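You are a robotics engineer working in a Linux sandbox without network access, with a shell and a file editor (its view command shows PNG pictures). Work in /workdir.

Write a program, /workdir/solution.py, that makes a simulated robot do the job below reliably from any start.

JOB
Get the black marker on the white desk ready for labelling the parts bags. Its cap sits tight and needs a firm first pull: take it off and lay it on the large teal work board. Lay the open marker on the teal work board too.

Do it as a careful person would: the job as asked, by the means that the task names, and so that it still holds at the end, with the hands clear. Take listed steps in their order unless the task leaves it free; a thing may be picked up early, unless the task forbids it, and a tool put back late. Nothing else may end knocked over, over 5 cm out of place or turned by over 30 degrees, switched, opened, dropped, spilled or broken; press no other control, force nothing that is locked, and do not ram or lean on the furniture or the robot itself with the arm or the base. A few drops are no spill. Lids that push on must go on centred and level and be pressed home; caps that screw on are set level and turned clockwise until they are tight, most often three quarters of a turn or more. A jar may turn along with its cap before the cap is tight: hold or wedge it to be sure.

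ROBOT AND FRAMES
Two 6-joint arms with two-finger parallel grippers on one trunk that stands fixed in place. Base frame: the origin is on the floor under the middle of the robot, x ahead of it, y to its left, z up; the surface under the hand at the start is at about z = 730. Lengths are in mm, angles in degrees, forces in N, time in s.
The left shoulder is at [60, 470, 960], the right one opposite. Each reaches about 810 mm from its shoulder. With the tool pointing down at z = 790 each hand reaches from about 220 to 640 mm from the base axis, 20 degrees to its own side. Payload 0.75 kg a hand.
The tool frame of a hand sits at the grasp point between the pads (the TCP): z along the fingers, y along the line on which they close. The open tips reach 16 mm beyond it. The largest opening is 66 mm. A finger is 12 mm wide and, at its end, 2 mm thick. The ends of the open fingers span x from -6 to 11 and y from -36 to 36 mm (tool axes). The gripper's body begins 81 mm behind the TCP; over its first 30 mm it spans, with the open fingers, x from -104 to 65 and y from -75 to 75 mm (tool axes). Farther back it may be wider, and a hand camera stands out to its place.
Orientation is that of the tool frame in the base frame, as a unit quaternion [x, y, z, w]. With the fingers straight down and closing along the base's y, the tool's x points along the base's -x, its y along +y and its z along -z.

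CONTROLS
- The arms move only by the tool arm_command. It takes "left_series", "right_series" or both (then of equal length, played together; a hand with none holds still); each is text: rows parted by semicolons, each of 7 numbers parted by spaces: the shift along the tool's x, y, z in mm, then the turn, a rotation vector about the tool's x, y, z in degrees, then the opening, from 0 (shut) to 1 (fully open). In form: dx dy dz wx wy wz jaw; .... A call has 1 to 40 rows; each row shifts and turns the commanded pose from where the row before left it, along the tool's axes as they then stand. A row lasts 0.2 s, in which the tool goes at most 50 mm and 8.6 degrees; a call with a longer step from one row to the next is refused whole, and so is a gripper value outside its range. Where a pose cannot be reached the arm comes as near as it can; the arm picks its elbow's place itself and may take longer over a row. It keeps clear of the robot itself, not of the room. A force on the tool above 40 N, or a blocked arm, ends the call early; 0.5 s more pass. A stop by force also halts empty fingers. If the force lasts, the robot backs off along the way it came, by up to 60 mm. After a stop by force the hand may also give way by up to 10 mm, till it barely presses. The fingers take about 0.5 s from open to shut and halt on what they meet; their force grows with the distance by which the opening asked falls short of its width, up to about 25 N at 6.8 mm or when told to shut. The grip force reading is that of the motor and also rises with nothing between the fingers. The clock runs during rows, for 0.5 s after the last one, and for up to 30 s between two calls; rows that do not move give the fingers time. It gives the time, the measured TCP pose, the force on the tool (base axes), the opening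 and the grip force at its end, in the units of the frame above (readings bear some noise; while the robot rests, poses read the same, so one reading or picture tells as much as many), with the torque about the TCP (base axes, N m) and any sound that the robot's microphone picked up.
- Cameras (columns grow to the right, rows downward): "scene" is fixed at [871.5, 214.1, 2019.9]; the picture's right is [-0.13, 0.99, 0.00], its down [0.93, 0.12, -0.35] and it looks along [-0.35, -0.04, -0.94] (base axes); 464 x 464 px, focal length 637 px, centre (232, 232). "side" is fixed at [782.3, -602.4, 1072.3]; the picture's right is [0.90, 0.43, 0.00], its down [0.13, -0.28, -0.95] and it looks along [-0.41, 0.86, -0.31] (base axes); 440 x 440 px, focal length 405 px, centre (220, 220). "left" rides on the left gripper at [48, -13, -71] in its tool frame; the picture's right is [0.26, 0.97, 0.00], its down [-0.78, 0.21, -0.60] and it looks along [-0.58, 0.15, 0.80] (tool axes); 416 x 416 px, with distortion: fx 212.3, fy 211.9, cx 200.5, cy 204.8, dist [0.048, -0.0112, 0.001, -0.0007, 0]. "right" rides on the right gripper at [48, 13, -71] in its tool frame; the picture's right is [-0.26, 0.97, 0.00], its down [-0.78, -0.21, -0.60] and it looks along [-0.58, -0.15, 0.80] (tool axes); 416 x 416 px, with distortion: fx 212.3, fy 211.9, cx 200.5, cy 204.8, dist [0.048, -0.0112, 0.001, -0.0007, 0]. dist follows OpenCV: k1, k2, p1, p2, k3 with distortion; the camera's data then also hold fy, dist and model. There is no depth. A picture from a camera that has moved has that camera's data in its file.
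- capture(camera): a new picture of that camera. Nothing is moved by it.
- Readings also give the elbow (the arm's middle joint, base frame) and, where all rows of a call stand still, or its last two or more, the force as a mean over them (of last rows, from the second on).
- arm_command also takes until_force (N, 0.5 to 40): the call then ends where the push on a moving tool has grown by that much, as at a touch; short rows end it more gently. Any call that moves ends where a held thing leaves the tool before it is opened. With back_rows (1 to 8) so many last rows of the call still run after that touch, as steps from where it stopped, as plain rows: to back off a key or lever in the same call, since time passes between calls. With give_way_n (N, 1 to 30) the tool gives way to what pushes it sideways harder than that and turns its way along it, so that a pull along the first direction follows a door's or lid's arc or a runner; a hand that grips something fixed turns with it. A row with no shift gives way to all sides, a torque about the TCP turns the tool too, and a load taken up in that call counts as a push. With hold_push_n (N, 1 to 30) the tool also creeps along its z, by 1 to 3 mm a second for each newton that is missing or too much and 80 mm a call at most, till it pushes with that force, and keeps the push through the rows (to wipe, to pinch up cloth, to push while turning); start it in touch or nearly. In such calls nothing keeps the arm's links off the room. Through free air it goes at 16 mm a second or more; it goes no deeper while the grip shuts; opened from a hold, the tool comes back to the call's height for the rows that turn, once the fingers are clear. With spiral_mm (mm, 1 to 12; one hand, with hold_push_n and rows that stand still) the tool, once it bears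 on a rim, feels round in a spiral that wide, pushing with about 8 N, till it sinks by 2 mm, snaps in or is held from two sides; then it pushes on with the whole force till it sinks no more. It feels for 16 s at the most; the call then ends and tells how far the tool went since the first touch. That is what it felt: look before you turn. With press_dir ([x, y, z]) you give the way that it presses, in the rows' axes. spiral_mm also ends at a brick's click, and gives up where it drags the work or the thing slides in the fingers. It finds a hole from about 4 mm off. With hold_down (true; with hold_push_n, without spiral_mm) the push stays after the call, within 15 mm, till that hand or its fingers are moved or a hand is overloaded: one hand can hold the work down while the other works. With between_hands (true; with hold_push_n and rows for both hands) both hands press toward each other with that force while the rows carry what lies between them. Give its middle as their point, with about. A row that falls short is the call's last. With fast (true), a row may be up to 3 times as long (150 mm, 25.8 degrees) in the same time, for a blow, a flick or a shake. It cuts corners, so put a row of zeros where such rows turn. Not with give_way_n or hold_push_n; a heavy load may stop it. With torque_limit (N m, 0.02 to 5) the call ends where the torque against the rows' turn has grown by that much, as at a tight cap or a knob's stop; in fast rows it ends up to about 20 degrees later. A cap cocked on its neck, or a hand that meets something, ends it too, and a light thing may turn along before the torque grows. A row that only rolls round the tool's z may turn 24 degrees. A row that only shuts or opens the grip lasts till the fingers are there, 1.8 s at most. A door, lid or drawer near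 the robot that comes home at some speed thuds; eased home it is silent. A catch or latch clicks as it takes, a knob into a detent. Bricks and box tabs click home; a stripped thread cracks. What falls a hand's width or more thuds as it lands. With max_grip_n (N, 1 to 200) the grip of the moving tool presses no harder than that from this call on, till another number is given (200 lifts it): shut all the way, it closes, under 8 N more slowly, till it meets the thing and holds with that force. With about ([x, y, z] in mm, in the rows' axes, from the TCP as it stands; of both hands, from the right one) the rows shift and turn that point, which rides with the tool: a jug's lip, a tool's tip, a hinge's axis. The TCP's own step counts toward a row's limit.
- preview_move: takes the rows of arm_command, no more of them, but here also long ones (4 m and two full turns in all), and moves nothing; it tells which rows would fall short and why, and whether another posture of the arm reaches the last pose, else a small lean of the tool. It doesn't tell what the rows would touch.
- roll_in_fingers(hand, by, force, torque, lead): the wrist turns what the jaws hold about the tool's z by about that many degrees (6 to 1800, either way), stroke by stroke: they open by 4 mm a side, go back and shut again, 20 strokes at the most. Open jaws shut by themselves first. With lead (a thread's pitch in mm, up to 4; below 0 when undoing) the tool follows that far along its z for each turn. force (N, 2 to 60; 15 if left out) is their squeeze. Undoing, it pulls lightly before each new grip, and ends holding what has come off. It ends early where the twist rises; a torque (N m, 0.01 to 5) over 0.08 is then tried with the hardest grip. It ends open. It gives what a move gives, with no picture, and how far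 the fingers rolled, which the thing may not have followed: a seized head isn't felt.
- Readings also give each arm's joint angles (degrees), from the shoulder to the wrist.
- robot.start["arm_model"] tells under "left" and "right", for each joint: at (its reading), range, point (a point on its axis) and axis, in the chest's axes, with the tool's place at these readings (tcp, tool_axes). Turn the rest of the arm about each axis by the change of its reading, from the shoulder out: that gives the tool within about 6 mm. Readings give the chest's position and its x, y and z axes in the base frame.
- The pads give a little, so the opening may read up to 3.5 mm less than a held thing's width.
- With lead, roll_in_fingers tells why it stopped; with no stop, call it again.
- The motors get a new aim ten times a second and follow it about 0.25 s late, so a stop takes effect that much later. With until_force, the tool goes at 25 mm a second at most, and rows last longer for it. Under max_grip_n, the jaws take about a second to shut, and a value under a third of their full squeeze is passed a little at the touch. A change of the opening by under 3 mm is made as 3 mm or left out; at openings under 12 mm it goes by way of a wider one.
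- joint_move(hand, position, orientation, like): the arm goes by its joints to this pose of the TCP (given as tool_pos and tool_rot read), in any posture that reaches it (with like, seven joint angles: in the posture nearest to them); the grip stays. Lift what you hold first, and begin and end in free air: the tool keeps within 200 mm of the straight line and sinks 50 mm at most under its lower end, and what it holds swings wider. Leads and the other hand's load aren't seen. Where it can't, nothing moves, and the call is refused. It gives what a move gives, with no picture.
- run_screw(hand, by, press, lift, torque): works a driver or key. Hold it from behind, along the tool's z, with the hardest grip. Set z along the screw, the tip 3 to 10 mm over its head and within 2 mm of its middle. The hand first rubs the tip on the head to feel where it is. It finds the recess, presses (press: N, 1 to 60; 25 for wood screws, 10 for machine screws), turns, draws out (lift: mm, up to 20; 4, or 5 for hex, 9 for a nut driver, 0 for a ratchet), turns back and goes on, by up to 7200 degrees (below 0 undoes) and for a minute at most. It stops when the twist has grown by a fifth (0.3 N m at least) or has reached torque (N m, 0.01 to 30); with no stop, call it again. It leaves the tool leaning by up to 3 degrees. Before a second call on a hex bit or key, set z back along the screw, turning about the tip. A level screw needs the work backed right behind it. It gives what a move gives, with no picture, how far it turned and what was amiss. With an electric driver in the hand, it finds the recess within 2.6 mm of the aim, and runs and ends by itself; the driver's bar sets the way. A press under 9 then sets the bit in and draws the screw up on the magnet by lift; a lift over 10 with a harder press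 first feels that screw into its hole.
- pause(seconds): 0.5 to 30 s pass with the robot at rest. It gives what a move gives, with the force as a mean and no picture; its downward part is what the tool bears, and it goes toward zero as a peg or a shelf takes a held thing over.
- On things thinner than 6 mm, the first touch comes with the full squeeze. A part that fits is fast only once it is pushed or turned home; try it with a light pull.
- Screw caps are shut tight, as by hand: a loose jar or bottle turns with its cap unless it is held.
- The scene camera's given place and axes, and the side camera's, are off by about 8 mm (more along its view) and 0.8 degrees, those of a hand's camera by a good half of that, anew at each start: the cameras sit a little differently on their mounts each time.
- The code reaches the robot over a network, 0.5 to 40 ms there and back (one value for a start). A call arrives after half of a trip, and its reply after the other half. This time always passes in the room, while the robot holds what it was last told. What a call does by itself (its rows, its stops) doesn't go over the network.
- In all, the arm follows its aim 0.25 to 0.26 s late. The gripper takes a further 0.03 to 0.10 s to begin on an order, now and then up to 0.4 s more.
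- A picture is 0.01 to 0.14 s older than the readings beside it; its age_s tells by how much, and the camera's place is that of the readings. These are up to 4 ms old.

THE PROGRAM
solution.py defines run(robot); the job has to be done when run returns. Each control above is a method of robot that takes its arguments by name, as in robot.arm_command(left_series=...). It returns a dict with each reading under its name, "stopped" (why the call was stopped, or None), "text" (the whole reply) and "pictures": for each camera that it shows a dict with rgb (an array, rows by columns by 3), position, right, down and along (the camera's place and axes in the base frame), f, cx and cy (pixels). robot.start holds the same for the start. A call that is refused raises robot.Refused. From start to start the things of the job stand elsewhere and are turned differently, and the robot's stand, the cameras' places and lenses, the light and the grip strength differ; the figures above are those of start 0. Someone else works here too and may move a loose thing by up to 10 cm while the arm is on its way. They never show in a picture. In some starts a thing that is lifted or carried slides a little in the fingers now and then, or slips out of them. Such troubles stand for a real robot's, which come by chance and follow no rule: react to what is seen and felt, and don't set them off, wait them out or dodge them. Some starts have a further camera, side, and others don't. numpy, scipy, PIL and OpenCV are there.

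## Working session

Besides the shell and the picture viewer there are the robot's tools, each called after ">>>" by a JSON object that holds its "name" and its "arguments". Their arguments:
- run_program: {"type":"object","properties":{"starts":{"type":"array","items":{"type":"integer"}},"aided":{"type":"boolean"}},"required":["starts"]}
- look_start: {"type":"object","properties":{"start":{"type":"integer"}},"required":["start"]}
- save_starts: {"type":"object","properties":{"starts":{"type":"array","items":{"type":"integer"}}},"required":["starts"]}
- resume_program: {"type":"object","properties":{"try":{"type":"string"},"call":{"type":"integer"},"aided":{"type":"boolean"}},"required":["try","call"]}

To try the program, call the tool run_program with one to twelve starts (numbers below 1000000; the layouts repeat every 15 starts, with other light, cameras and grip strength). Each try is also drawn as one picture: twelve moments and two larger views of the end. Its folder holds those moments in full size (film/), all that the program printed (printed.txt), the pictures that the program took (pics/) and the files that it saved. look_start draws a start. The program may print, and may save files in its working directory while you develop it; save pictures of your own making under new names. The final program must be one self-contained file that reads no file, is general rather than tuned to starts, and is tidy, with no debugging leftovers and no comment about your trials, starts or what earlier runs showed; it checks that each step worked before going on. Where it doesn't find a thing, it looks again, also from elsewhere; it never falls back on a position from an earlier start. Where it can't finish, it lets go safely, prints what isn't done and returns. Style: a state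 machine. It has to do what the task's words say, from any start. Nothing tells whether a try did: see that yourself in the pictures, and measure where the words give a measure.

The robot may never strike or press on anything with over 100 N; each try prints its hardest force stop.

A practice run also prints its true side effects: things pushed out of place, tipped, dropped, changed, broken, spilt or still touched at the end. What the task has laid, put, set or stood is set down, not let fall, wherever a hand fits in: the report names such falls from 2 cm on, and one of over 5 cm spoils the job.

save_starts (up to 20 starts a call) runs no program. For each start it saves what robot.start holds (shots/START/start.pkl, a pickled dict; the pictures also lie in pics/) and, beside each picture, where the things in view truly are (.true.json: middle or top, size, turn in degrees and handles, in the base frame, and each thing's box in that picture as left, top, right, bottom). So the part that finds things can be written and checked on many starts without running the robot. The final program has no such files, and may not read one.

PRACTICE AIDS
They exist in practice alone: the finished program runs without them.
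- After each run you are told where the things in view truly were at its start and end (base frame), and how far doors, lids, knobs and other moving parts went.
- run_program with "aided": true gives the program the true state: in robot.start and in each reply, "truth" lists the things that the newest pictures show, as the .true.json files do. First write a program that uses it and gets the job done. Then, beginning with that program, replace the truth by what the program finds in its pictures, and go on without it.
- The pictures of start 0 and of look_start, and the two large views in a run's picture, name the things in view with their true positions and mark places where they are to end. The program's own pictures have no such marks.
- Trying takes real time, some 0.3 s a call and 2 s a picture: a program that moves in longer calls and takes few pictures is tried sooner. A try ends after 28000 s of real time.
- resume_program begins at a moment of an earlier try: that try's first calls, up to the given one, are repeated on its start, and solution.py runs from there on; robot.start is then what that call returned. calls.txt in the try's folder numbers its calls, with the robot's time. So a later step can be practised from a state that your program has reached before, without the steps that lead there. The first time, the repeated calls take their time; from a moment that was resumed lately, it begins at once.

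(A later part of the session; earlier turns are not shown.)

```bash
cd /workdir && cat src/c_motion.py src/d_plan.py
```

```text
# ---------------------------------------------------------------------------------- moving

LEAN = 35.0                 # of a working hand from upright, fingers toward its heading
SEARCH_HEIGHT = 160.0       # toe heights over a surface
LOOK_HEIGHT = 110.0
AIM_HEIGHT = 26.0
CARRY_HEIGHT = 20.0
CARRY_TILT = 4.0            # more lean while carrying keeps the far end of the thing up
PARK = {"left": ((330.0, 290.0, 880.0), -90.0), "right": ((330.0, -290.0, 880.0), 90.0)}
PARK_LEAN = 15.0
NARROW_OPENING = 32.0
HOLDING_RANGE = (5.5, 16.0)
SHOULDER_PLAY = 36.0        # the most that friction swallows of a change of height
DESCENT_FRICTION = (6.5, 12.0)      # the range of what a sinking arm reads as support
FEEL_STEP = 3.0
LANDING_CREEP = 3.0         # how far a toe slides outward as it settles on a surface
LOWEST_TOE = DESK_Z - 22
STILL = np.zeros(3)


def tool_axes(heading, lean):
    """The tool's axes (columns) when it leans toward a heading with its camera on top."""
    angles = np.stack(np.broadcast_arrays(heading, 180.0 - lean, 180.0), -1)
    return Rotation.from_euler("ZYZ", angles, degrees=True).as_matrix()


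class Kinematics:
    """One arm's geometry; every method takes many postures at once."""
    SHOULDER, ELBOW, FOREARM, WRIST, ROLL = 1, 3, 4, 5, 6

    def __init__(self, model, chest, chest_axes):
        to_base = np.array(chest_axes, float)
        self.home = np.array(model["at"], float)
        self.low, self.high = np.array(model["range"], float).T
        self.moving = self.high > self.low
        self.points = chest + np.array(model["point"]) @ to_base
        self.hinges = np.array(model["axis"]) @ to_base
        self.tcp = chest + np.array(model["tcp"]) @ to_base
        self.axes = Rotation.from_matrix((np.array(model["tool_axes"]) @ to_base).T).as_matrix()

    def forward(self, joints):
        """TCP, tool axes, and each joint's point and hinge."""
        turn, shift = np.tile(np.eye(3), (len(joints), 1, 1)), np.zeros((len(joints), 3))
        points, hinges = [], []
        for point, hinge, angles in zip(self.points, self.hinges, np.radians(joints - self.home).T):
            points.append(turn @ point + shift)
            hinges.append(turn @ hinge)
            turn = turn @ Rotation.from_rotvec(np.outer(angles, hinge)).as_matrix()
            shift = points[-1] - turn @ point
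        return turn @ self.tcp + shift, turn @ self.axes, np.stack(points, 1), np.stack(hinges, 1)

    def solve(self, toes, axes):
        """Joint angles for these toe poses, and which are well within the arm's ranges."""
        toes = np.atleast_2d(toes)
        axes = np.broadcast_to(axes, (len(toes), 3, 3))
        wanted = toes - axes @ TOE
        joints = np.tile(self.home, (len(toes), 1))
        for _ in range(16):
            tcp, now, points, hinges = self.forward(joints)
            twist = Rotation.from_matrix(axes @ now.transpose(0, 2, 1)).as_rotvec()
            error = np.hstack([(wanted - tcp) / 200, twist])
            rates = np.dstack([np.cross(hinges, tcp[:, None] - points) / 200, hinges])[:, self.moving]
            damped = rates @ rates.transpose(0, 2, 1) + 2e-3 * np.eye(self.moving.sum())
            step = np.linalg.solve(damped, rates @ error[..., None])[..., 0]
            joints[:, self.moving] += np.degrees(step / np.maximum(1, abs(step).max(1, keepdims=True) / 0.6))
            joints[:, self.ELBOW] = np.clip(joints[:, self.ELBOW], 10, 170)
        flipped = joints[:, self.WRIST] < 0
        joints[flipped, self.WRIST] *= -1
        joints[np.ix_(flipped, [self.FOREARM, self.ROLL])] += 180
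        joints = wrap(joints)
        room = np.minimum(joints - self.low, self.high - joints)[:, self.moving].min(1)
        return joints, (abs(error).max(1) < 0.01) & (room > 3) & (joints[:, self.WRIST] > 12)


class Rig:
    """The robot's latest readings, and moves of one or both arms."""

    def __init__(self, robot):
        self.robot = robot
        self.readings = dict(robot.start)
        self.arms = {side: Arm(self, side) for side in ("left", "right")}

    def other(self, arm):
        return self.arms["left" if arm.side == "right" else "right"]

    def capture(self, camera):
        return View(self.robot.capture(camera=camera)["pictures"][camera])

    def follow(self, paths):
        """Play paths of (TCP, axes), one per arm and equally long, as steps from the present pose."""
        series = {arm.side + "_series": arm.rows(path) for arm, path in paths.items()}
        count = len(next(iter(series.values())))
        for first in range(0, count, 40):
            reply = self.robot.arm_command(**{name: "; ".join(rows[first:first + 40]) for name, rows in series.items()})
            self.readings.update(reply)
            for arm in self.arms.values():
                arm.check_hold()
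            if reply["stopped"]:
                raise Setback(reply["stopped"])

    def move(self, moves, pace=12.0):
        """Give each arm's toe a (shift, rotation vector), at so many mm a row."""
        count = int(max(max(np.linalg.norm(shift) / pace, np.linalg.norm(turn) / 5) for shift, turn in moves.values()))
        self.follow({arm: arm.line(shift, turn, count + 1) for arm, (shift, turn) in moves.items()})

    def rise(self, heights):
        """Raise toes to these heights.

        A shoulder sticks at first, and a straight lift would drag the toe inward meanwhile; so
        the shoulder alone is swung until the toe has left the surface."""
        start = {arm: arm.toe[2] for arm in heights}
        for arm in heights:
            arm.resting = False
        for _ in range(14):
            gaps = {arm: max(z - arm.toe[2], 4.0) for arm, z in heights.items() if z - arm.toe[2] > 1.0}
            if not gaps:
                return
            self.move({arm: arm.swing(min(gap, 20.0)) if arm.toe[2] < start[arm] + 1.5 else (gap * UP, STILL)
                       for arm, gap in gaps.items()})
        raise Setback("a hand does not rise")


class Arm:
    """One arm with its gripper and hand camera."""

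    def __init__(self, rig, side):
        start = rig.robot.start
        self.rig, self.side = rig, side
        self.model = Kinematics(start["arm_model"][side], np.array(start["chest position"]), start["chest axes"])
        self.jaw = 1.0
        self.lean = LEAN
        self.holds = None           # name of the thing in the fingers
        self.resting = False        # whether the toe is on a surface
        self.camera_shift, self.camera_fit = np.zeros(3), 0.0
        self.height_error = 0.0     # read minus true height, learnt by touch
        self.views = []             # (view, toe) pairs since the last survey

    def reading(self, name):
        return np.array(self.rig.readings[f"{self.side}_{name}"], float)

    @property
    def axes(self):
        return Rotation.from_quat(self.reading("tool_rot")).as_matrix()

    @property
    def toe(self):
        return self.reading("tool_pos") + self.axes @ TOE

    @property
    def heading(self):
        return heading_of(self.axes[:, 0])

    @property
    def opening(self):
        return float(self.reading("width"))

    @property
    def support(self):
        """The upward force on the tool, the joints' friction included."""
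        return self.reading("contact_force")[2]

    def look(self):
        """A picture from the hand camera, set right by the fingertips and with the fingers masked."""
        view = self.rig.capture(self.side)
        position, axes = self.reading("tool_pos"), self.axes
        if self.camera_fit < 0.85 and self.opening > MAX_OPENING - 2:
            shift, fit = camera_offset(view, position, axes, self.opening)
            if fit > max(self.camera_fit, 0.5):
                self.camera_shift, self.camera_fit = shift, fit
        view.origin += axes @ self.camera_shift
        for side in (-1, 1):
            view.hide(position + finger_edges(side, self.opening, 75.0).reshape(-1, 3) @ axes.T)
        self.views.append((view, self.toe))
        return view

    def outline(self):
        """Sets of points that enclose the hand, the forearm and the upper arm."""
        joints = self.model.forward(self.reading("joint angles")[None])[2][0]
        shoulder, elbow, wrist = joints[[self.model.SHOULDER, self.model.ELBOW, self.model.WRIST]]
        cube = np.array([[x, y, z] for x in (-1, 1) for y in (-1, 1) for z in (-1, 1)])
        hand = np.vstack([cube * [30, 55, 20], cube * [110, 95, 60] + [-20, 0, -130]])
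        return [self.reading("tool_pos") + hand @ self.axes.T,
                np.vstack([wrist + 65 * cube, elbow + 65 * cube]),
                np.vstack([elbow + 65 * cube, shoulder + 65 * cube])]

    def line(self, shift, turn, count):
        """A path that shifts the toe and turns the hand about it."""
        parts = np.linspace(0, 1, count + 1)[:, None]
        axes = Rotation.from_rotvec(parts * turn, degrees=True).as_matrix() @ self.axes
        return list(zip(self.toe + parts * shift - axes @ TOE, axes))

    def rows(self, path):
        rows = []
        for (here, axes), (there, new_axes) in zip(path, path[1:]):
            turn = Rotation.from_matrix(axes.T @ new_axes).as_rotvec(degrees=True)
            rows.append(" ".join(f"{value:.3f}" for value in (*(axes.T @ (there - here)), *turn, self.jaw)))
        return rows

    def swing(self, height):
        """The shift and the turn of the toe when the shoulder alone raises it by a height."""
        _, _, points, hinges = self.model.forward(self.reading("joint angles")[None])
        hinge = hinges[0, self.model.SHOULDER]
        rate = np.cross(hinge, self.toe - points[0, self.model.SHOULDER])
        return rate * height / rate[2], np.degrees(hinge * height / rate[2])

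    def turn_to(self, heading):
        """The rotation vector that gives the hand this heading at its lean."""
        wanted = tool_axes(heading, self.lean + (CARRY_TILT if self.holds else 0.0))
        return Rotation.from_matrix(wanted @ self.axes.T).as_rotvec(degrees=True)

    def move(self, shift, turn=STILL, pace=12.0):
        self.rig.move({self: (np.asarray(shift), turn)}, pace)

    def check_hold(self):
        if self.holds and self.opening < HOLDING_RANGE[0]:
            lost, self.holds = self.holds, None
            raise Setback(f"the {lost} left the {self.side} hand")

    def set_opening(self, opening):
        self.jaw = opening / MAX_OPENING
        self.rig.follow({self: self.line(STILL, STILL, 2)})

    def grip(self, name):
        self.set_opening(0.0)
        if not HOLDING_RANGE[0] < self.opening < HOLDING_RANGE[1]:
            raise Setback(f"the {self.side} hand missed the {name}")
        self.holds = name

    def release(self):
        """Open in two steps, so that the thing is not flicked away."""
        self.holds = None
        for opening in (self.opening + 7, NARROW_OPENING):
            if self.jaw * MAX_OPENING < opening <= NARROW_OPENING:
                self.set_opening(opening)

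    def can_reach(self, toes, heading, lean):
        return bool(self.model.solve(np.array(toes), tool_axes(heading, lean))[1].all())

    def travel(self, toe, heading, lean):
        """Swing the empty hand through the air to a pose, joint by joint, never dipping on the way."""
        goal, fine = self.model.solve(np.array(toe), tool_axes(heading, lean))
        if not fine[0]:
            raise Setback(f"the {self.side} hand cannot reach {np.round(toe)}")
        start = self.reading("joint angles")
        count = int(abs(goal[0] - start).max() / 7) + 2
        while True:
            tcp, axes = self.model.forward(np.linspace(start, goal[0], count + 1))[:2]
            turns = Rotation.from_matrix(axes[:-1].transpose(0, 2, 1) @ axes[1:]).magnitude()
            if np.degrees(turns.max()) < 8 and np.linalg.norm(np.diff(tcp, axis=0), axis=1).max() < 30:
                break
            count += 2
        tcp[:, 2] = np.maximum(tcp[:, 2], np.linspace(tcp[0, 2], tcp[-1, 2], count + 1))
        self.lean = lean
        self.rig.follow({self: list(zip(tcp, axes))})

    def back_off(self):
        """Go straight up from the work and open fully."""
        self.rig.rise({self: BOARD_Z + self.height_error + AIM_HEIGHT})
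        gap = DESK_Z + LOOK_HEIGHT - self.toe[2]
        if gap > 10 or self.jaw < 1:
            self.jaw = 1.0
            self.move(UP * max(gap, 0.0), pace=25.0)

    def park(self):
        toe, heading = PARK[self.side]
        if np.linalg.norm(self.toe - toe) > 35:
            self.back_off()
            self.travel(toe, heading, PARK_LEAN)

    def sink(self, xy, z, heading):
        """Go down to a height while steering the toe over a place."""
        for _ in range(8):
            miss, gap, turn = xy - self.toe[:2], self.toe[2] - z, self.turn_to(heading)
            if gap < 2 and np.linalg.norm(miss) < 2.5 and np.linalg.norm(turn) < 2.5:
                return
            drop = gap if gap < 30 else gap - 15
            self.move([*miss, -max(drop, 0.0)], turn if np.linalg.norm(turn) > 1.5 else STILL)

    def take_up_play(self, way):
        """Swing the shoulder up (1) or down (-1) until its friction gives and the toe follows."""
        start = self.toe[2]
        for _ in range(int(SHOULDER_PLAY / 4)):
            self.move(*self.swing(4.0 * way))
            if way * (self.toe[2] - start) > (1 if way * self.support < -3 else 5):
                return

    def carry(self, xy, heading):
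        """Take the held thing in short, low legs to where touch_down will bring it to a place."""
        z = BOARD_Z + self.height_error + CARRY_HEIGHT
        self.rig.rise({self: z})
        outward = self.swing(CARRY_HEIGHT)[0][:2]
        self.take_up_play(-1 if (xy + outward - self.toe[:2]) @ outward > 0 else 1)
        for _ in range(40):
            way, turn = xy + outward - self.toe[:2], wrap(heading - self.heading)
            if np.linalg.norm(way) < 4 and abs(turn) < 3:
                return
            part = 1 / max(1.0, np.linalg.norm(way) / 20, abs(turn) / 12)
            self.move([*(part * way), z - self.toe[2]], self.turn_to(self.heading + part * turn))
        raise Setback(f"the {self.side} hand does not get to its place")

    def touch_down(self, xy=None):
        """Feel down in short steps, over a place if one is given, and come to rest without pressing.

        Friction also stalls the toe, so a landing is a stall with more support than in free descent.
        The shoulder alone does the pressing, so that the toe is not dragged over the surface."""
        if self.resting:
            return
        creep = LANDING_CREEP * unit(heading_of(self.swing(1.0)[0]))
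        least, most = DESCENT_FRICTION
        friction, free_steps, stalled = most, [], 1.0
        while stalled < 5 or self.support < friction + 3:
            before = self.toe[2]
            if before < LOWEST_TOE:
                raise Setback(f"the {self.side} hand felt no surface")
            if xy is None or stalled:
                self.move(*self.swing(-FEEL_STEP))
            else:
                self.move([*np.clip(0.6 * (xy - creep - self.toe[:2]), -2, 2), -FEEL_STEP])
            lag = FEEL_STEP - (before - self.toe[2])
            stalled = stalled + lag if lag > 0.4 * FEEL_STEP else 0.0
            if not stalled:
                free_steps.append(self.support)
                friction = max(least, np.median(free_steps[-3:])) if len(free_steps) > 1 else most
        self.resting, rest = True, self.toe[2]
        self.move(*self.swing(min(stalled, 10.0) + 4))
        for _ in range(5):
            if self.support > -1 and self.toe[2] < rest + 0.7:
                self.move(*self.swing(4.0))


# ---------------------------------------------------------------------------------- planning

TAIL_GRIP = 26.0            # how far from an end the fingers take hold
FRONT_GRIP = 46.0
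CAP_GRIP = 15.0
PULL_STROKE = 30.0          # of each hand
BRACKET_BEHIND = 150.0      # how far behind the toe the hand's low bracket hangs
BRACKET_ROOM = 45.0         # what it should keep from the bags
MAP = Grid((560, 30), 400, 560, 2.0)


@dataclass
class Thing:
    """The marker or the cap as seen; a marker's first end is its tail."""
    shape: Shape
    rod: Rod
    board_share: float      # how much of the ground round it is bare board

    @property
    def level(self):
        return BOARD_Z if self.board_share > 0.5 else DESK_Z

    @property
    def on_board(self):
        return self.board_share > 0.85

    @property
    def on_desk(self):
        return self.board_share < 0.15

    @property
    def size_misfit(self):
        return abs(self.rod.length - self.shape.length) / (6 + 0.14 * self.shape.length) + 1 - self.rod.quality

    @property
    def misfit(self):
        flares = np.maximum(self.rod.end_widths, 0.1) / self.rod.width / [1.0, self.shape.flare]
        return self.size_misfit + 1.5 * abs(np.log(flares)).sum()


def board_share(view, rod, z):
    grid = Grid(rod.centre, rod.length / 2 + 14, 14, 1.0, rod.heading)
    colour, seen = view.sample(grid.xy, z)
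    gap = rod.distance(grid.xy)
    ring = seen & (gap > 9) & (gap < 13)
    return float(np.mean(tealness(cv2.blur(colour, (3, 3)))[ring] > 0.17)) if ring.any() else 0.0


def find_thing(view, shapes, centre, radius, height_error=0.0):
    """The rod near a place that best fits one of these shapes, or None."""
    desk, board = np.array([DESK_Z, BOARD_Z]) + height_error + AXIS_HEIGHT
    things = []
    for rod in find_rods(view, desk, centre, radius):
        share = board_share(view, rod, desk)
        if share > 0.5:
            rod = trace_rod(view, board, view.shifted(rod.centre, desk, board), rod.heading)
        if rod and all(rod.free):
            things += [Thing(shape, way, share) for shape in shapes for way in (rod, rod.flipped())]
    return min((thing for thing in things if thing.size_misfit < 1.1), key=lambda thing: thing.misfit, default=None)


def room_in(area):
    """Distance from each place of the map to the border of an area."""
    return cv2.distanceTransform(area.astype(np.uint8), cv2.DIST_L2, 5) * MAP.step


def largest_part(area):
    labels = cv2.connectedComponents(area.astype(np.uint8))[1]
    return area & (labels == np.bincount(labels[area], minlength=1).argmax())


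class Ground:
    """A map from the scene camera: the bare board, the bags that stand on it, and the bare desk."""

    def __init__(self, view):
        self.grid = MAP
        colour, seen = view.sample(MAP.xy, BOARD_Z)
        colour = cv2.GaussianBlur(colour, (0, 0), 1.0)
        red, green, blue = np.moveaxis(colour, -1, 0)
        teal = morph(seen & (tealness(colour) > 0.19) & (green - red > 0.4 * (blue - red)), cv2.MORPH_OPEN, 3)
        self.teal = teal & largest_part(morph(teal, cv2.MORPH_DILATE, 51))
        self.board = largest_part(morph(self.teal, cv2.MORPH_OPEN, 21))
        if self.board.sum() * MAP.step ** 2 < 150 * 150:
            raise Setback("the work board is not in sight")
        outline = cv2.boxPoints(cv2.minAreaRect(cv2.findNonZero(self.teal.astype(np.uint8))))
        whole = cv2.fillConvexPoly(np.zeros(teal.shape, np.uint8), np.rint(outline).astype(np.int32), 1) > 0
        bags = morph(whole & ~self.board, cv2.MORPH_OPEN, 19)
        self.bag_distance = room_in(~bags) - room_in(bags)
        self.desk = morph(seen & (colour.min(2) > 0.62) & (abs(tealness(colour)) < 0.1), cv2.MORPH_CLOSE, 3) & ~whole

    def bracket_risk(self, toes, headings):
        """By how much a hand's low bracket would come too near the bags."""
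        brackets = toes - BRACKET_BEHIND * np.moveaxis(unit(headings), 0, -1)
        return np.maximum(BRACKET_ROOM - self.grid.read(self.bag_distance, brackets), 0.0)

    def align(self, arm):
        """Shift the map to where this arm's readings have the board; returns how far it moved."""
        evidence = np.zeros(self.board.shape, np.float32)
        for eye, trust in ((arm, 1.0), (arm.rig.other(arm), 0.25)):
            for view, toe in eye.views:
                colour, seen = view.sample(MAP.xy, BOARD_Z + eye.height_error)
                vote = 2 * ramp(tealness(colour), 0.08, 0.24) - 1
                gap = np.linalg.norm(MAP.xy - toe[:2], axis=-1)
                lit = seen & (colour.max(2) > 0.3) & (gap < 220)
                evidence += trust * lit * vote / (1 + (gap / 90) ** 2) / (1 + ((toe[2] - DESK_Z) / 70) ** 2)
        span = 35
        expected = np.pad(cv2.blur(2 * self.teal.astype(np.float32) - 1, (3, 3)), span, constant_values=-1)
        shifts = -Grid((0, 0), span * MAP.step, span * MAP.step, MAP.step).xy
        match = cv2.matchTemplate(expected, evidence, cv2.TM_CCORR) - 0.3 * np.linalg.norm(shifts, axis=-1)
        before, self.grid = self.grid, MAP.moved(shifts[np.unravel_index(match.argmax(), match.shape)])
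        return np.linalg.norm(self.grid.centre - before.centre)


@dataclass
class Hold:
    """A way to take a thing: by this arm, from one end, the hand heading toward the other."""
    arm: Arm
    shape: Shape            # of what the hand is to carry
    level: float
    rod: Rod                # runs along the hand's heading
    inset: float            # of the toe from the rod's first end
    lean: float = LEAN

    @property
    def toe(self):
        return self.rod.ends[0] + self.inset * unit(self.rod.heading)

    @property
    def extent(self):
        """Where the thing begins and ends, from the toe along the heading."""
        return -self.inset, self.shape.length - self.inset

    def rod_at(self, toe, heading):
        return replace(self.rod, ends=toe + np.outer(self.extent, unit(heading)))

    def follow_hand(self):
        self.rod = self.rod_at(self.arm.toe[:2], self.arm.heading)

    def reachable(self, stroke=0.0):
        """Whether the arm can look, go down, and draw back by a stroke."""
        back = self.toe - stroke * unit(self.rod.heading)
        toes = [[*self.toe, self.level], [*self.toe, DESK_Z + LOOK_HEIGHT], [*back, self.level + CARRY_HEIGHT]]
        return self.arm.can_reach(toes, self.rod.heading, self.lean)


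@dataclass
class Spot:
    """Where to set a held thing down."""
    toe: np.ndarray
    heading: float
    merit: float


def uncapping_holds(rig, ground, marker):
    """Holds on the barrel and on the cap if both hands can work on the marker where it lies."""
    rod = marker.rod
    if abs(abs(rod.heading) - 90) > 28:
        return None
    barrel_arm = rig.arms["right" if rod.heading > 0 else "left"]
    holds = (Hold(barrel_arm, OPEN_MARKER, marker.level, rod, TAIL_GRIP),
             Hold(rig.other(barrel_arm), CAP, marker.level, rod.flipped(), CAP_GRIP))
    for hold in holds:
        drawn_back = hold.toe - PULL_STROKE * unit(hold.rod.heading)
        if not hold.reachable(PULL_STROKE) or ground.bracket_risk(drawn_back, hold.rod.heading) > 10:
            return None
    return holds


def best_spot(ground, area, hold, headings):
    """The spot in an area with ample room round the thing to which the arm can carry it, or None."""
    room = room_in(area)
    places = ground.grid.xy[::3, ::3][room[::3, ::3] > 16]
    toes, turns = np.repeat(places, len(headings), 0), np.tile(headings, len(places))
    ways = unit(turns).T
    clearance = np.min([ground.grid.read(room, toes + along * ways) for along in np.linspace(*hold.extent, 7)], 0)
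    model = hold.arm.model
    wrists = toes - 200 * np.sin(np.radians(hold.lean)) * ways
    fit = (clearance > 12) & (np.linalg.norm(wrists - model.points[model.SHOULDER, :2], axis=1) < 590)
    toes, turning, clearance = toes[fit], wrap(turns[fit] - hold.rod.heading), clearance[fit]

    parts = np.linspace(0, 1, 6)[:, None]
    path, path_headings = hold.toe + parts[..., None] * (toes - hold.toe), hold.rod.heading + parts * turning
    merit = (np.minimum(clearance, 32) - 0.03 * np.linalg.norm(toes - hold.toe, axis=1) - 0.04 * abs(turning)
             - 0.4 * ground.bracket_risk(path, path_headings).max(0))
    order = np.argsort(-merit)[:8000]
    for first in range(0, len(order), 400):
        batch = order[first:first + 400]
        level = np.full((len(parts), len(batch)), BOARD_Z)
        axes = tool_axes(path_headings[:, batch].ravel(), hold.lean + CARRY_TILT)
        joints, fine = model.solve(np.dstack([path[:, batch], level]).reshape(-1, 3), axes)
        smooth = abs(np.diff(joints.reshape(*level.shape, -1), axis=0)).max((0, 2)) < 60
        good = batch[fine.reshape(level.shape)[1:].all(0) & smooth]
        if len(good):
            return Spot(toes[good[0]], float(path_headings[-1, good[0]]), float(merit[good[0]]))
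    return None


def board_spot(ground, hold):
    return best_spot(ground, ground.board, hold, hold.rod.heading + np.arange(-100, 101, 5.0))


def desk_spot(ground, hold):
    """A spot on the desk between the arms, the thing lying across the robot's front."""
    x, y = np.moveaxis(ground.grid.xy, -1, 0)
    between_arms = (x > 290) & (x < 470) & (abs(y) < 130)
    return best_spot(ground, between_arms & ground.desk, hold, np.array([-90.0, 90.0]))


def carrying_hold(rig, ground, thing):
    """The best one-handed hold for moving a thing, and the function that finds its next spot."""
    insets = (CAP_GRIP, CAP_GRIP) if thing.shape is CAP else (TAIL_GRIP, FRONT_GRIP)
    holds = [Hold(arm, thing.shape, thing.level, rod, inset, lean) for arm in rig.arms.values()
             for lean in (LEAN, 20.0) for rod, inset in zip((thing.rod, thing.rod.flipped()), insets)]
    holds = [hold for hold in holds if hold.reachable()]
    for find_spot in (desk_spot,) if thing.shape is CAPPED_MARKER else (board_spot, desk_spot):
        rated = [(spot.merit + 0.2 * hold.lean, hold) for hold in holds if (spot := find_spot(ground, hold))]
        if rated:
            return max(rated, key=lambda pair: pair[0])[1], find_spot
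    raise Setback(f"no hand can move the {thing.shape.name} from where it lies")
```

```bash
cd /workdir && cat src/e_job.py
```

```text
# ---------------------------------------------------------------------------------- the job

WORK_CENTRE = np.array([480.0, 30.0])
SEARCH_RADIUS = {"marker": 330.0, "cap": 180.0}
SEARCH_STEPS = np.array([(0, 0), (-90, 0), (90, 0), (0, -140), (0, 140), (-130, -110), (-130, 110)])
PULL_HEIGHT = 10.0
MAX_SURVEYS = 12


class State(Enum):
    SURVEY = auto()         # find the things and decide what is still to do
    INSPECT = auto()        # look at the next thing with a hand camera and choose how to take it
    GRIP_BARREL = auto()
    GRIP_CAP = auto()
    PULL = auto()
    LAY_CAP = auto()
    LAY_MARKER = auto()
    MOVE_THING = auto()     # one hand brings a thing to the board, or to where both hands reach it
    RECOVER = auto()        # set down what is held and draw back
    DONE = auto()
    FAILED = auto()


class Job:
    """The state machine. Each state is a method of its name that returns the next state."""

    def __init__(self, robot):
        self.rig = Rig(robot)
        self.faults = (Setback, robot.Refused)
        self.ground = None
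        self.thing = None           # what is to be handled next
        self.holds = ()             # how
        self.find_spot = None       # and where it goes
        self.marker_shapes = (CAPPED_MARKER,)       # what the marker may look like by now
        self.last_place = {"marker": WORK_CENTRE}
        self.laid = set()
        self.surveys = 0

    def run(self):
        state = State.SURVEY
        while state not in (State.DONE, State.FAILED):
            print(state.name)
            try:
                state = getattr(self, state.name.lower())()
            except self.faults as setback:
                print("Setback:", setback)
                state = State.RECOVER
        if state is State.DONE:
            print("Done: the cap and the open marker lie on the work board.")
        else:
            steps = {"taking the cap off": self.marker_shapes == (OPEN_MARKER,),
                     "laying the cap on the board": "cap" in self.laid,
                     "laying the open marker on the board": "marker" in self.laid}
            left = [step for step, done in steps.items() if not done]
            print("Not done:", "; ".join(left) or "making sure that both still lie on the board")

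    # ---- states

    def survey(self):
        self.surveys += 1
        for arm in self.rig.arms.values():
            arm.park()
            arm.views.clear()
        view = self.rig.capture("scene")
        for arm in self.rig.arms.values():
            for part in arm.outline():
                view.hide(part)
        self.ground = Ground(view)
        self.thing = marker = self.locate(view, self.marker_shapes)
        if marker.shape is OPEN_MARKER:
            cap = self.locate(view, (CAP,))
            self.marker_shapes = (OPEN_MARKER,)
            self.laid = {thing.shape.name for thing in (cap, marker) if thing.on_board}
            if cap.on_board and marker.on_board:
                return State.DONE
            self.thing = marker if cap.on_board else cap
        self.ground.desk |= (self.thing.rod.distance(MAP.xy) < 22) & (room_in(~self.ground.teal) > 6)
        return State.INSPECT if self.surveys < MAX_SURVEYS else State.FAILED

    def inspect(self):
        for _ in range(4):
            state = self.choose_holds()
            hold, expected = self.holds[0], self.thing.rod
            arm = hold.arm
            self.rig.other(arm).park()
            arm.travel([*hold.toe, DESK_Z + LOOK_HEIGHT], hold.rod.heading, hold.lean)
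            seen = find_thing(arm.look(), (self.thing.shape,), expected.centre, 130.0, arm.height_error)
            if not seen:
                raise Setback(f"the {self.thing.shape.name} is not where it was")
            if seen.shape is CAP:
                seen.rod = seen.rod.facing(expected.heading)
            self.thing = seen
            self.ground.align(arm)
            if np.linalg.norm(seen.rod.centre - expected.centre) < 55 and abs(wrap(seen.rod.heading - expected.heading)) < 12:
                for hold in self.holds:
                    hold.rod, hold.level = seen.rod.facing(hold.rod.heading), seen.level
                return state
        raise Setback(f"the {self.thing.shape.name} keeps moving")

    def grip_barrel(self):
        self.take(self.holds[0])
        return State.GRIP_CAP

    def grip_cap(self):
        barrel, cap = self.holds
        cap.rod = replace(barrel, shape=CAPPED_MARKER).rod_at(barrel.arm.toe[:2], barrel.arm.heading).flipped()
        cap.arm.travel([*cap.toe, DESK_Z + LOOK_HEIGHT], cap.rod.heading, cap.lean)
        self.aim(cap, cap.level + cap.arm.height_error, 65.0)
        self.take(cap)
        return State.PULL

    def pull(self):
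        barrel, cap = (hold.arm for hold in self.holds)
        self.marker_shapes = (CAPPED_MARKER, OPEN_MARKER)
        rest = {arm: arm.toe[2] for arm in (barrel, cap)}
        span = np.linalg.norm(cap.toe - barrel.toe)
        for height in (2.0, PULL_HEIGHT):
            self.rig.rise({arm: z + height for arm, z in rest.items()})
        way = np.append(unit(barrel.heading), 0.0)
        for _ in range(24):
            drop = {arm: np.clip(arm.toe[2] - z - PULL_HEIGHT - 4, 0.0, 3.0) for arm, z in rest.items()}
            self.rig.move({arm: (4 * sign * way - drop[arm] * UP, STILL) for arm, sign in ((barrel, -1), (cap, 1))})
            if np.linalg.norm(cap.toe - barrel.toe) > span + 2 * PULL_STROKE:
                self.marker_shapes = (OPEN_MARKER,)
                return State.LAY_CAP
        raise Setback("the cap does not come off")

    def lay_cap(self):
        barrel, cap = self.holds
        self.ground = ground = Ground(self.rig.capture("scene"))
        ground.align(barrel.arm)
        barrel.follow_hand()
        kept = board_spot(ground, barrel)
        if kept:
            ground.board &= barrel.rod_at(kept.toe, kept.heading).distance(ground.grid.xy) > 14
        self.lay(cap, board_spot)
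        cap.arm.park()
        return State.LAY_MARKER

    def lay_marker(self):
        self.ground = Ground(self.rig.capture("scene"))
        self.lay(self.holds[0], board_spot)
        return State.SURVEY

    def move_thing(self):
        self.take(self.holds[0])
        self.lay(self.holds[0], self.find_spot)
        return State.SURVEY

    def recover(self):
        for step in (self.set_down, Arm.release, Arm.back_off):
            for arm in self.rig.arms.values():
                self.insist(step, arm)
        return State.SURVEY if self.surveys < MAX_SURVEYS else State.FAILED

    # ---- steps

    def insist(self, step, arm):
        """Carry out a step, taking it up again where it is cut short."""
        for _ in range(3):
            try:
                return step(arm)
            except self.faults as setback:
                print("Setback:", setback)

    def set_down(self, arm):
        if arm.holds:
            self.last_place[arm.holds] = arm.toe[:2]
            arm.touch_down()

    def locate(self, view, shapes):
        """Find a thing in the scene picture or, failing that, from above with the hand cameras."""
        name = shapes[0].name
        centre, radius = self.last_place[name], SEARCH_RADIUS[name]
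        thing = find_thing(view, shapes, centre, radius)
        for arm in self.rig.arms.values():
            heading = PARK[arm.side][1]
            for place in centre + SEARCH_STEPS:
                toe = [*place, DESK_Z + SEARCH_HEIGHT]
                if not thing and arm.can_reach([toe], heading, LEAN):
                    arm.travel(toe, heading, LEAN)
                    thing = find_thing(arm.look(), shapes, place, 150.0, arm.height_error)
            arm.park()
        if not thing:
            raise Setback(f"the {name} is not to be seen")
        self.last_place[name] = thing.rod.centre
        return thing

    def choose_holds(self):
        """Decide how to take the next thing; returns the state that does it."""
        self.holds = self.thing.shape is CAPPED_MARKER and uncapping_holds(self.rig, self.ground, self.thing)
        if self.holds:
            return State.GRIP_BARREL
        hold, self.find_spot = carrying_hold(self.rig, self.ground, self.thing)
        self.holds = (hold,)
        return State.MOVE_THING

    def aim(self, hold, level, tolerance):
        """Look again at the end of the rod that the hand is about to take."""
        expected = hold.rod
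        rods = [rod.facing(expected.heading) for rod in find_rods(hold.arm.look(), level + AXIS_HEIGHT, hold.toe, tolerance + 12)]
        rods = [rod for rod in rods if rod.free[0] and rod.length > 0.4 * hold.shape.length
                and abs(wrap(rod.heading - expected.heading)) < 25]
        misses = [np.linalg.norm(rod.ends[0] - expected.ends[0]) for rod in rods]
        if not rods or min(misses) > tolerance:
            raise Setback(f"the {hold.shape.name} is not where it was")
        hold.rod = rods[np.argmin(misses)]

    def take(self, hold):
        """Steer the fingers round a rod by sight, feel down to the surface, and grip."""
        arm = hold.arm
        level = hold.level + arm.height_error
        arm.sink(hold.toe, level + AIM_HEIGHT + 14, hold.rod.heading)
        self.aim(hold, level, 22.0)
        arm.jaw = NARROW_OPENING / MAX_OPENING
        for _ in range(3):
            arm.sink(hold.toe, level + AIM_HEIGHT, hold.rod.heading)
            arm.touch_down(hold.toe)
            self.aim(hold, arm.toe[2], 18.0)
            along, across = np.array([unit(hold.rod.heading), unit(hold.rod.heading + 90)]) @ (hold.toe - arm.toe[:2])
            if abs(along) < 5 and abs(across) < 4:
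                hold.inset -= along
                self.last_place[hold.shape.name] = hold.toe
                arm.grip(hold.shape.name)
                if self.thing.on_desk or self.thing.on_board:
                    arm.height_error = float(np.clip(arm.toe[2] - hold.level, -12, 12))
                return
            self.rig.rise({arm: arm.toe[2] + AIM_HEIGHT})
        raise Setback(f"the {arm.side} hand does not settle round the {hold.shape.name}")

    def lay(self, hold, find_spot):
        """Carry the held thing to a free spot, set it down there, and see how it lies."""
        arm, name = hold.arm, hold.shape.name
        to_board = find_spot is board_spot
        self.ground.align(arm)
        for _ in range(3):
            hold.follow_hand()
            spot = find_spot(self.ground, hold)
            if not spot:
                raise Setback(f"no room within reach for the {name}")
            try:
                arm.carry(spot.toe, spot.heading)
            finally:
                self.last_place[name] = arm.toe[:2]
            arm.look()
            if self.ground.align(arm) < 9:
                break
        arm.touch_down()
        hold.follow_hand()
        arm.release()
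        arm.back_off()
        thing = find_thing(arm.look(), (hold.shape,), hold.rod.centre, 70.0, arm.height_error)
        if not thing or thing.on_board != to_board:
            raise Setback(f"the {name} is not seen where it was laid")
        self.last_place[name] = thing.rod.centre
        if to_board:
            self.laid.add(name)


def run(robot):
    Job(robot).run()
```

```bash
cd /workdir && ls runs/012_start32 runs/012_start32/pics | head -80 && cat runs/012_start32/printed.txt && cat dev/hooks.py dev/replay.py
```

```text
runs/012_start32:
calls.txt
film
film.png
log.pkl
pics
printed.txt
solution.py
trace.txt

runs/012_start32/pics:
000_left.json
000_left.png
000_right.json
000_right.png
000_scene.json
000_scene.png
000_side.json
000_side.png
004_scene.json
004_scene.png
006_right.json
006_right.png
010_right.json
010_right.png
026_right.json
026_right.png
029_left.json
029_left.png
035_left.json
035_left.png
051_left.json
051_left.png
072_scene.json
072_scene.png
101_scene.json
101_scene.png
103_left.json
103_left.png
108_left.json
108_left.png
125_left.json
125_left.png
140_left.json
140_left.png
159_left.json
159_left.png
161_scene.json
161_scene.png
163_right.json
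163_right.png
167_right.json
167_right.png
171_scene.json
171_scene.png
173_right.json
173_right.png
177_right.json
177_right.png
194_right.json
194_right.png
209_scene.json
209_scene.png
211_right.json
211_right.png
215_right.json
215_right.png
231_right.json
231_right.png
251_right.json
251_right.png
271_right.json
271_right.png
273_scene.json
273_scene.png
275_left.json
275_left.png
277_left.json
277_left.png
279_left.json
SURVEY
INSPECT
GRIP_BARREL
GRIP_CAP
PULL
LAY_CAP
Setback: the marker left the right hand
RECOVER
SURVEY
INSPECT
MOVE_THING
SURVEY
INSPECT
MOVE_THING
Setback: the marker is not where it was
RECOVER
SURVEY
INSPECT
MOVE_THING
Setback: the marker left the right hand
RECOVER
SURVEY
INSPECT
MOVE_THING
Setback: the marker is not seen where it was laid
RECOVER
SURVEY
Setback: the marker is not to be seen
RECOVER
SURVEY
Setback: the marker is not to be seen
RECOVER
SURVEY
Setback: the marker is not to be seen
RECOVER
SURVEY
Setback: the marker is not to be seen
RECOVER
SURVEY
Setback: the marker is not to be seen
RECOVER
SURVEY
Setback: the marker is not to be seen
RECOVER
SURVEY
Setback: the marker is not to be seen
RECOVER
Not done: laying the open marker on the board


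# ================= development hooks
import pickle, traceback, time as _time
np.set_printoptions(precision=1, suppress=True, linewidth=220)
_LOG = []
_F = open('trace.txt', 'w')
_print = print
def print(*a):
    _print(*a); _print(*a, file=_F)
def dbg(*a): _print('   ', *a, file=_F)
def _show(r): return f"[c={r.centre} h={r.heading:.1f} L={r.length:.1f} w={r.width:.1f} ew={np.array(r.end_widths)} free={r.free} q={r.quality:.2f}]"
class _Proxy:
    def __init__(s, r): s.r = r; s.start = r.start; s.Refused = r.Refused; s.n = 0; _LOG.append(('start', {}, r.start))
    def capture(s, **k):
        r = s.r.capture(**k); s.n += 1; _LOG.append(('capture', k, r)); dbg('#', s.n, 'capture', k['camera'], 'log', len(_LOG) - 1); return r
    def arm_command(s, **k):
        r = s.r.arm_command(**k); s.n += 1; _LOG.append(('arm', k, r))
        for h in ('left', 'right'):
            if h + '_series' in k:
                R = Rotation.from_quat(r[h + '_tool_rot']).as_matrix()
                rows = np.array([[float(x) for x in row.split()] for row in k[h + '_series'].split(';')])
                dbg(f"#{s.n} {h[0]} t={r['t']:.1f} d={R @ rows[:, :3].sum(0)} toe={np.array(r[h + '_tool_pos']) + R @ TOE} h={heading_of(R[:, 0]):.1f} ln={np.degrees(np.arcsin(R[2, 0])):.1f} rl={np.degrees(np.arcsin(R[2, 1])):.1f} F={np.array(r[h + '_contact_force'])} w={r[h + '_width']} g={r[h + '_grip_force']}", r['stopped'] or '', *[l for l in r['text'].split('\n') if ':' not in l or 'sound' in l or 'hear' in l])
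        return r
    def __getattr__(s, n): return getattr(s.r, n)
def _wrap(owner, name, fmt):
    f = owner[name] if isinstance(owner, dict) else getattr(owner, name)
    def g(*a, **k):
        t = _time.process_time(); r = f(*a, **k); dbg('>', name, fmt(a, r), f'({_time.process_time() - t:.1f}s)'); return r
    if isinstance(owner, dict): owner[name] = g
    else: setattr(owner, name, g)
_wrap(globals(), 'find_thing', lambda a, r: r and f'{r.shape} {_show(r.rod)} share={r.board_share:.2f} misfit={r.misfit:.2f}')
_wrap(globals(), 'camera_offset', lambda a, r: r)
_wrap(globals(), 'best_spot', lambda a, r: (a[2].arm.side, a[2].lean, r))
_wrap(Ground, 'align', lambda a, r: (a[1].side, a[0].grid.centre - MAP.centre))
_wrap(Job, 'aim', lambda a, r: f'{_show(a[1].rod)} want={a[1].toe} miss={a[1].toe - a[1].arm.toe[:2]}')
_run = run
def run(robot):
    p = _Proxy(robot)
    try:
        if 'scenario' in globals(): scenario(p)
        else: _run(p)
    except Exception:
        print(traceback.format_exc())
    _F.close()
    pickle.dump(_LOG, open('log.pkl', 'wb'))
import sys,pickle,numpy as np,cv2,importlib.util,types
np.set_printoptions(precision=1,suppress=True,linewidth=200)
src=''.join(open(f'/workdir/src/{n}').read() for n in ('a_head.py','b_vision.py','c_motion.py','d_plan.py','e_job.py'))
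S=types.ModuleType('S'); sys.modules['S']=S; exec(src,S.__dict__)
def show(r): return f"[c={r.centre} h={r.heading:.1f} L={r.length:.1f} w={r.width:.1f} ew={np.array(r.end_widths)} free={r.free} q={r.quality:.2f}]"
class Fake:
    Refused=RuntimeError
    def __init__(s,log): s.log=log; s.start=log[0][2]; s.i=0
    def capture(s,camera): return s.log[s.i][2]
def views(run):
    """yield (index, camera, view, arm) for each capture, with calibration as in the run"""
    log=pickle.load(open(f'/workdir/runs/{run}/log.pkl','rb')); f=Fake(log); rig=S.Rig(f)
    for i,(kind,k,r) in enumerate(log):
        if kind=='arm': rig.readings.update(r)
        if kind=='capture':
            f.i=i; c=k['camera']
            if c in rig.arms: yield i,c,rig.arms[c].look(),rig.arms[c]
            else: yield i,c,rig.capture(c),None
def view_at(run,n):
    for i,c,v,a in views(run):
        if i==n: return v,a
```

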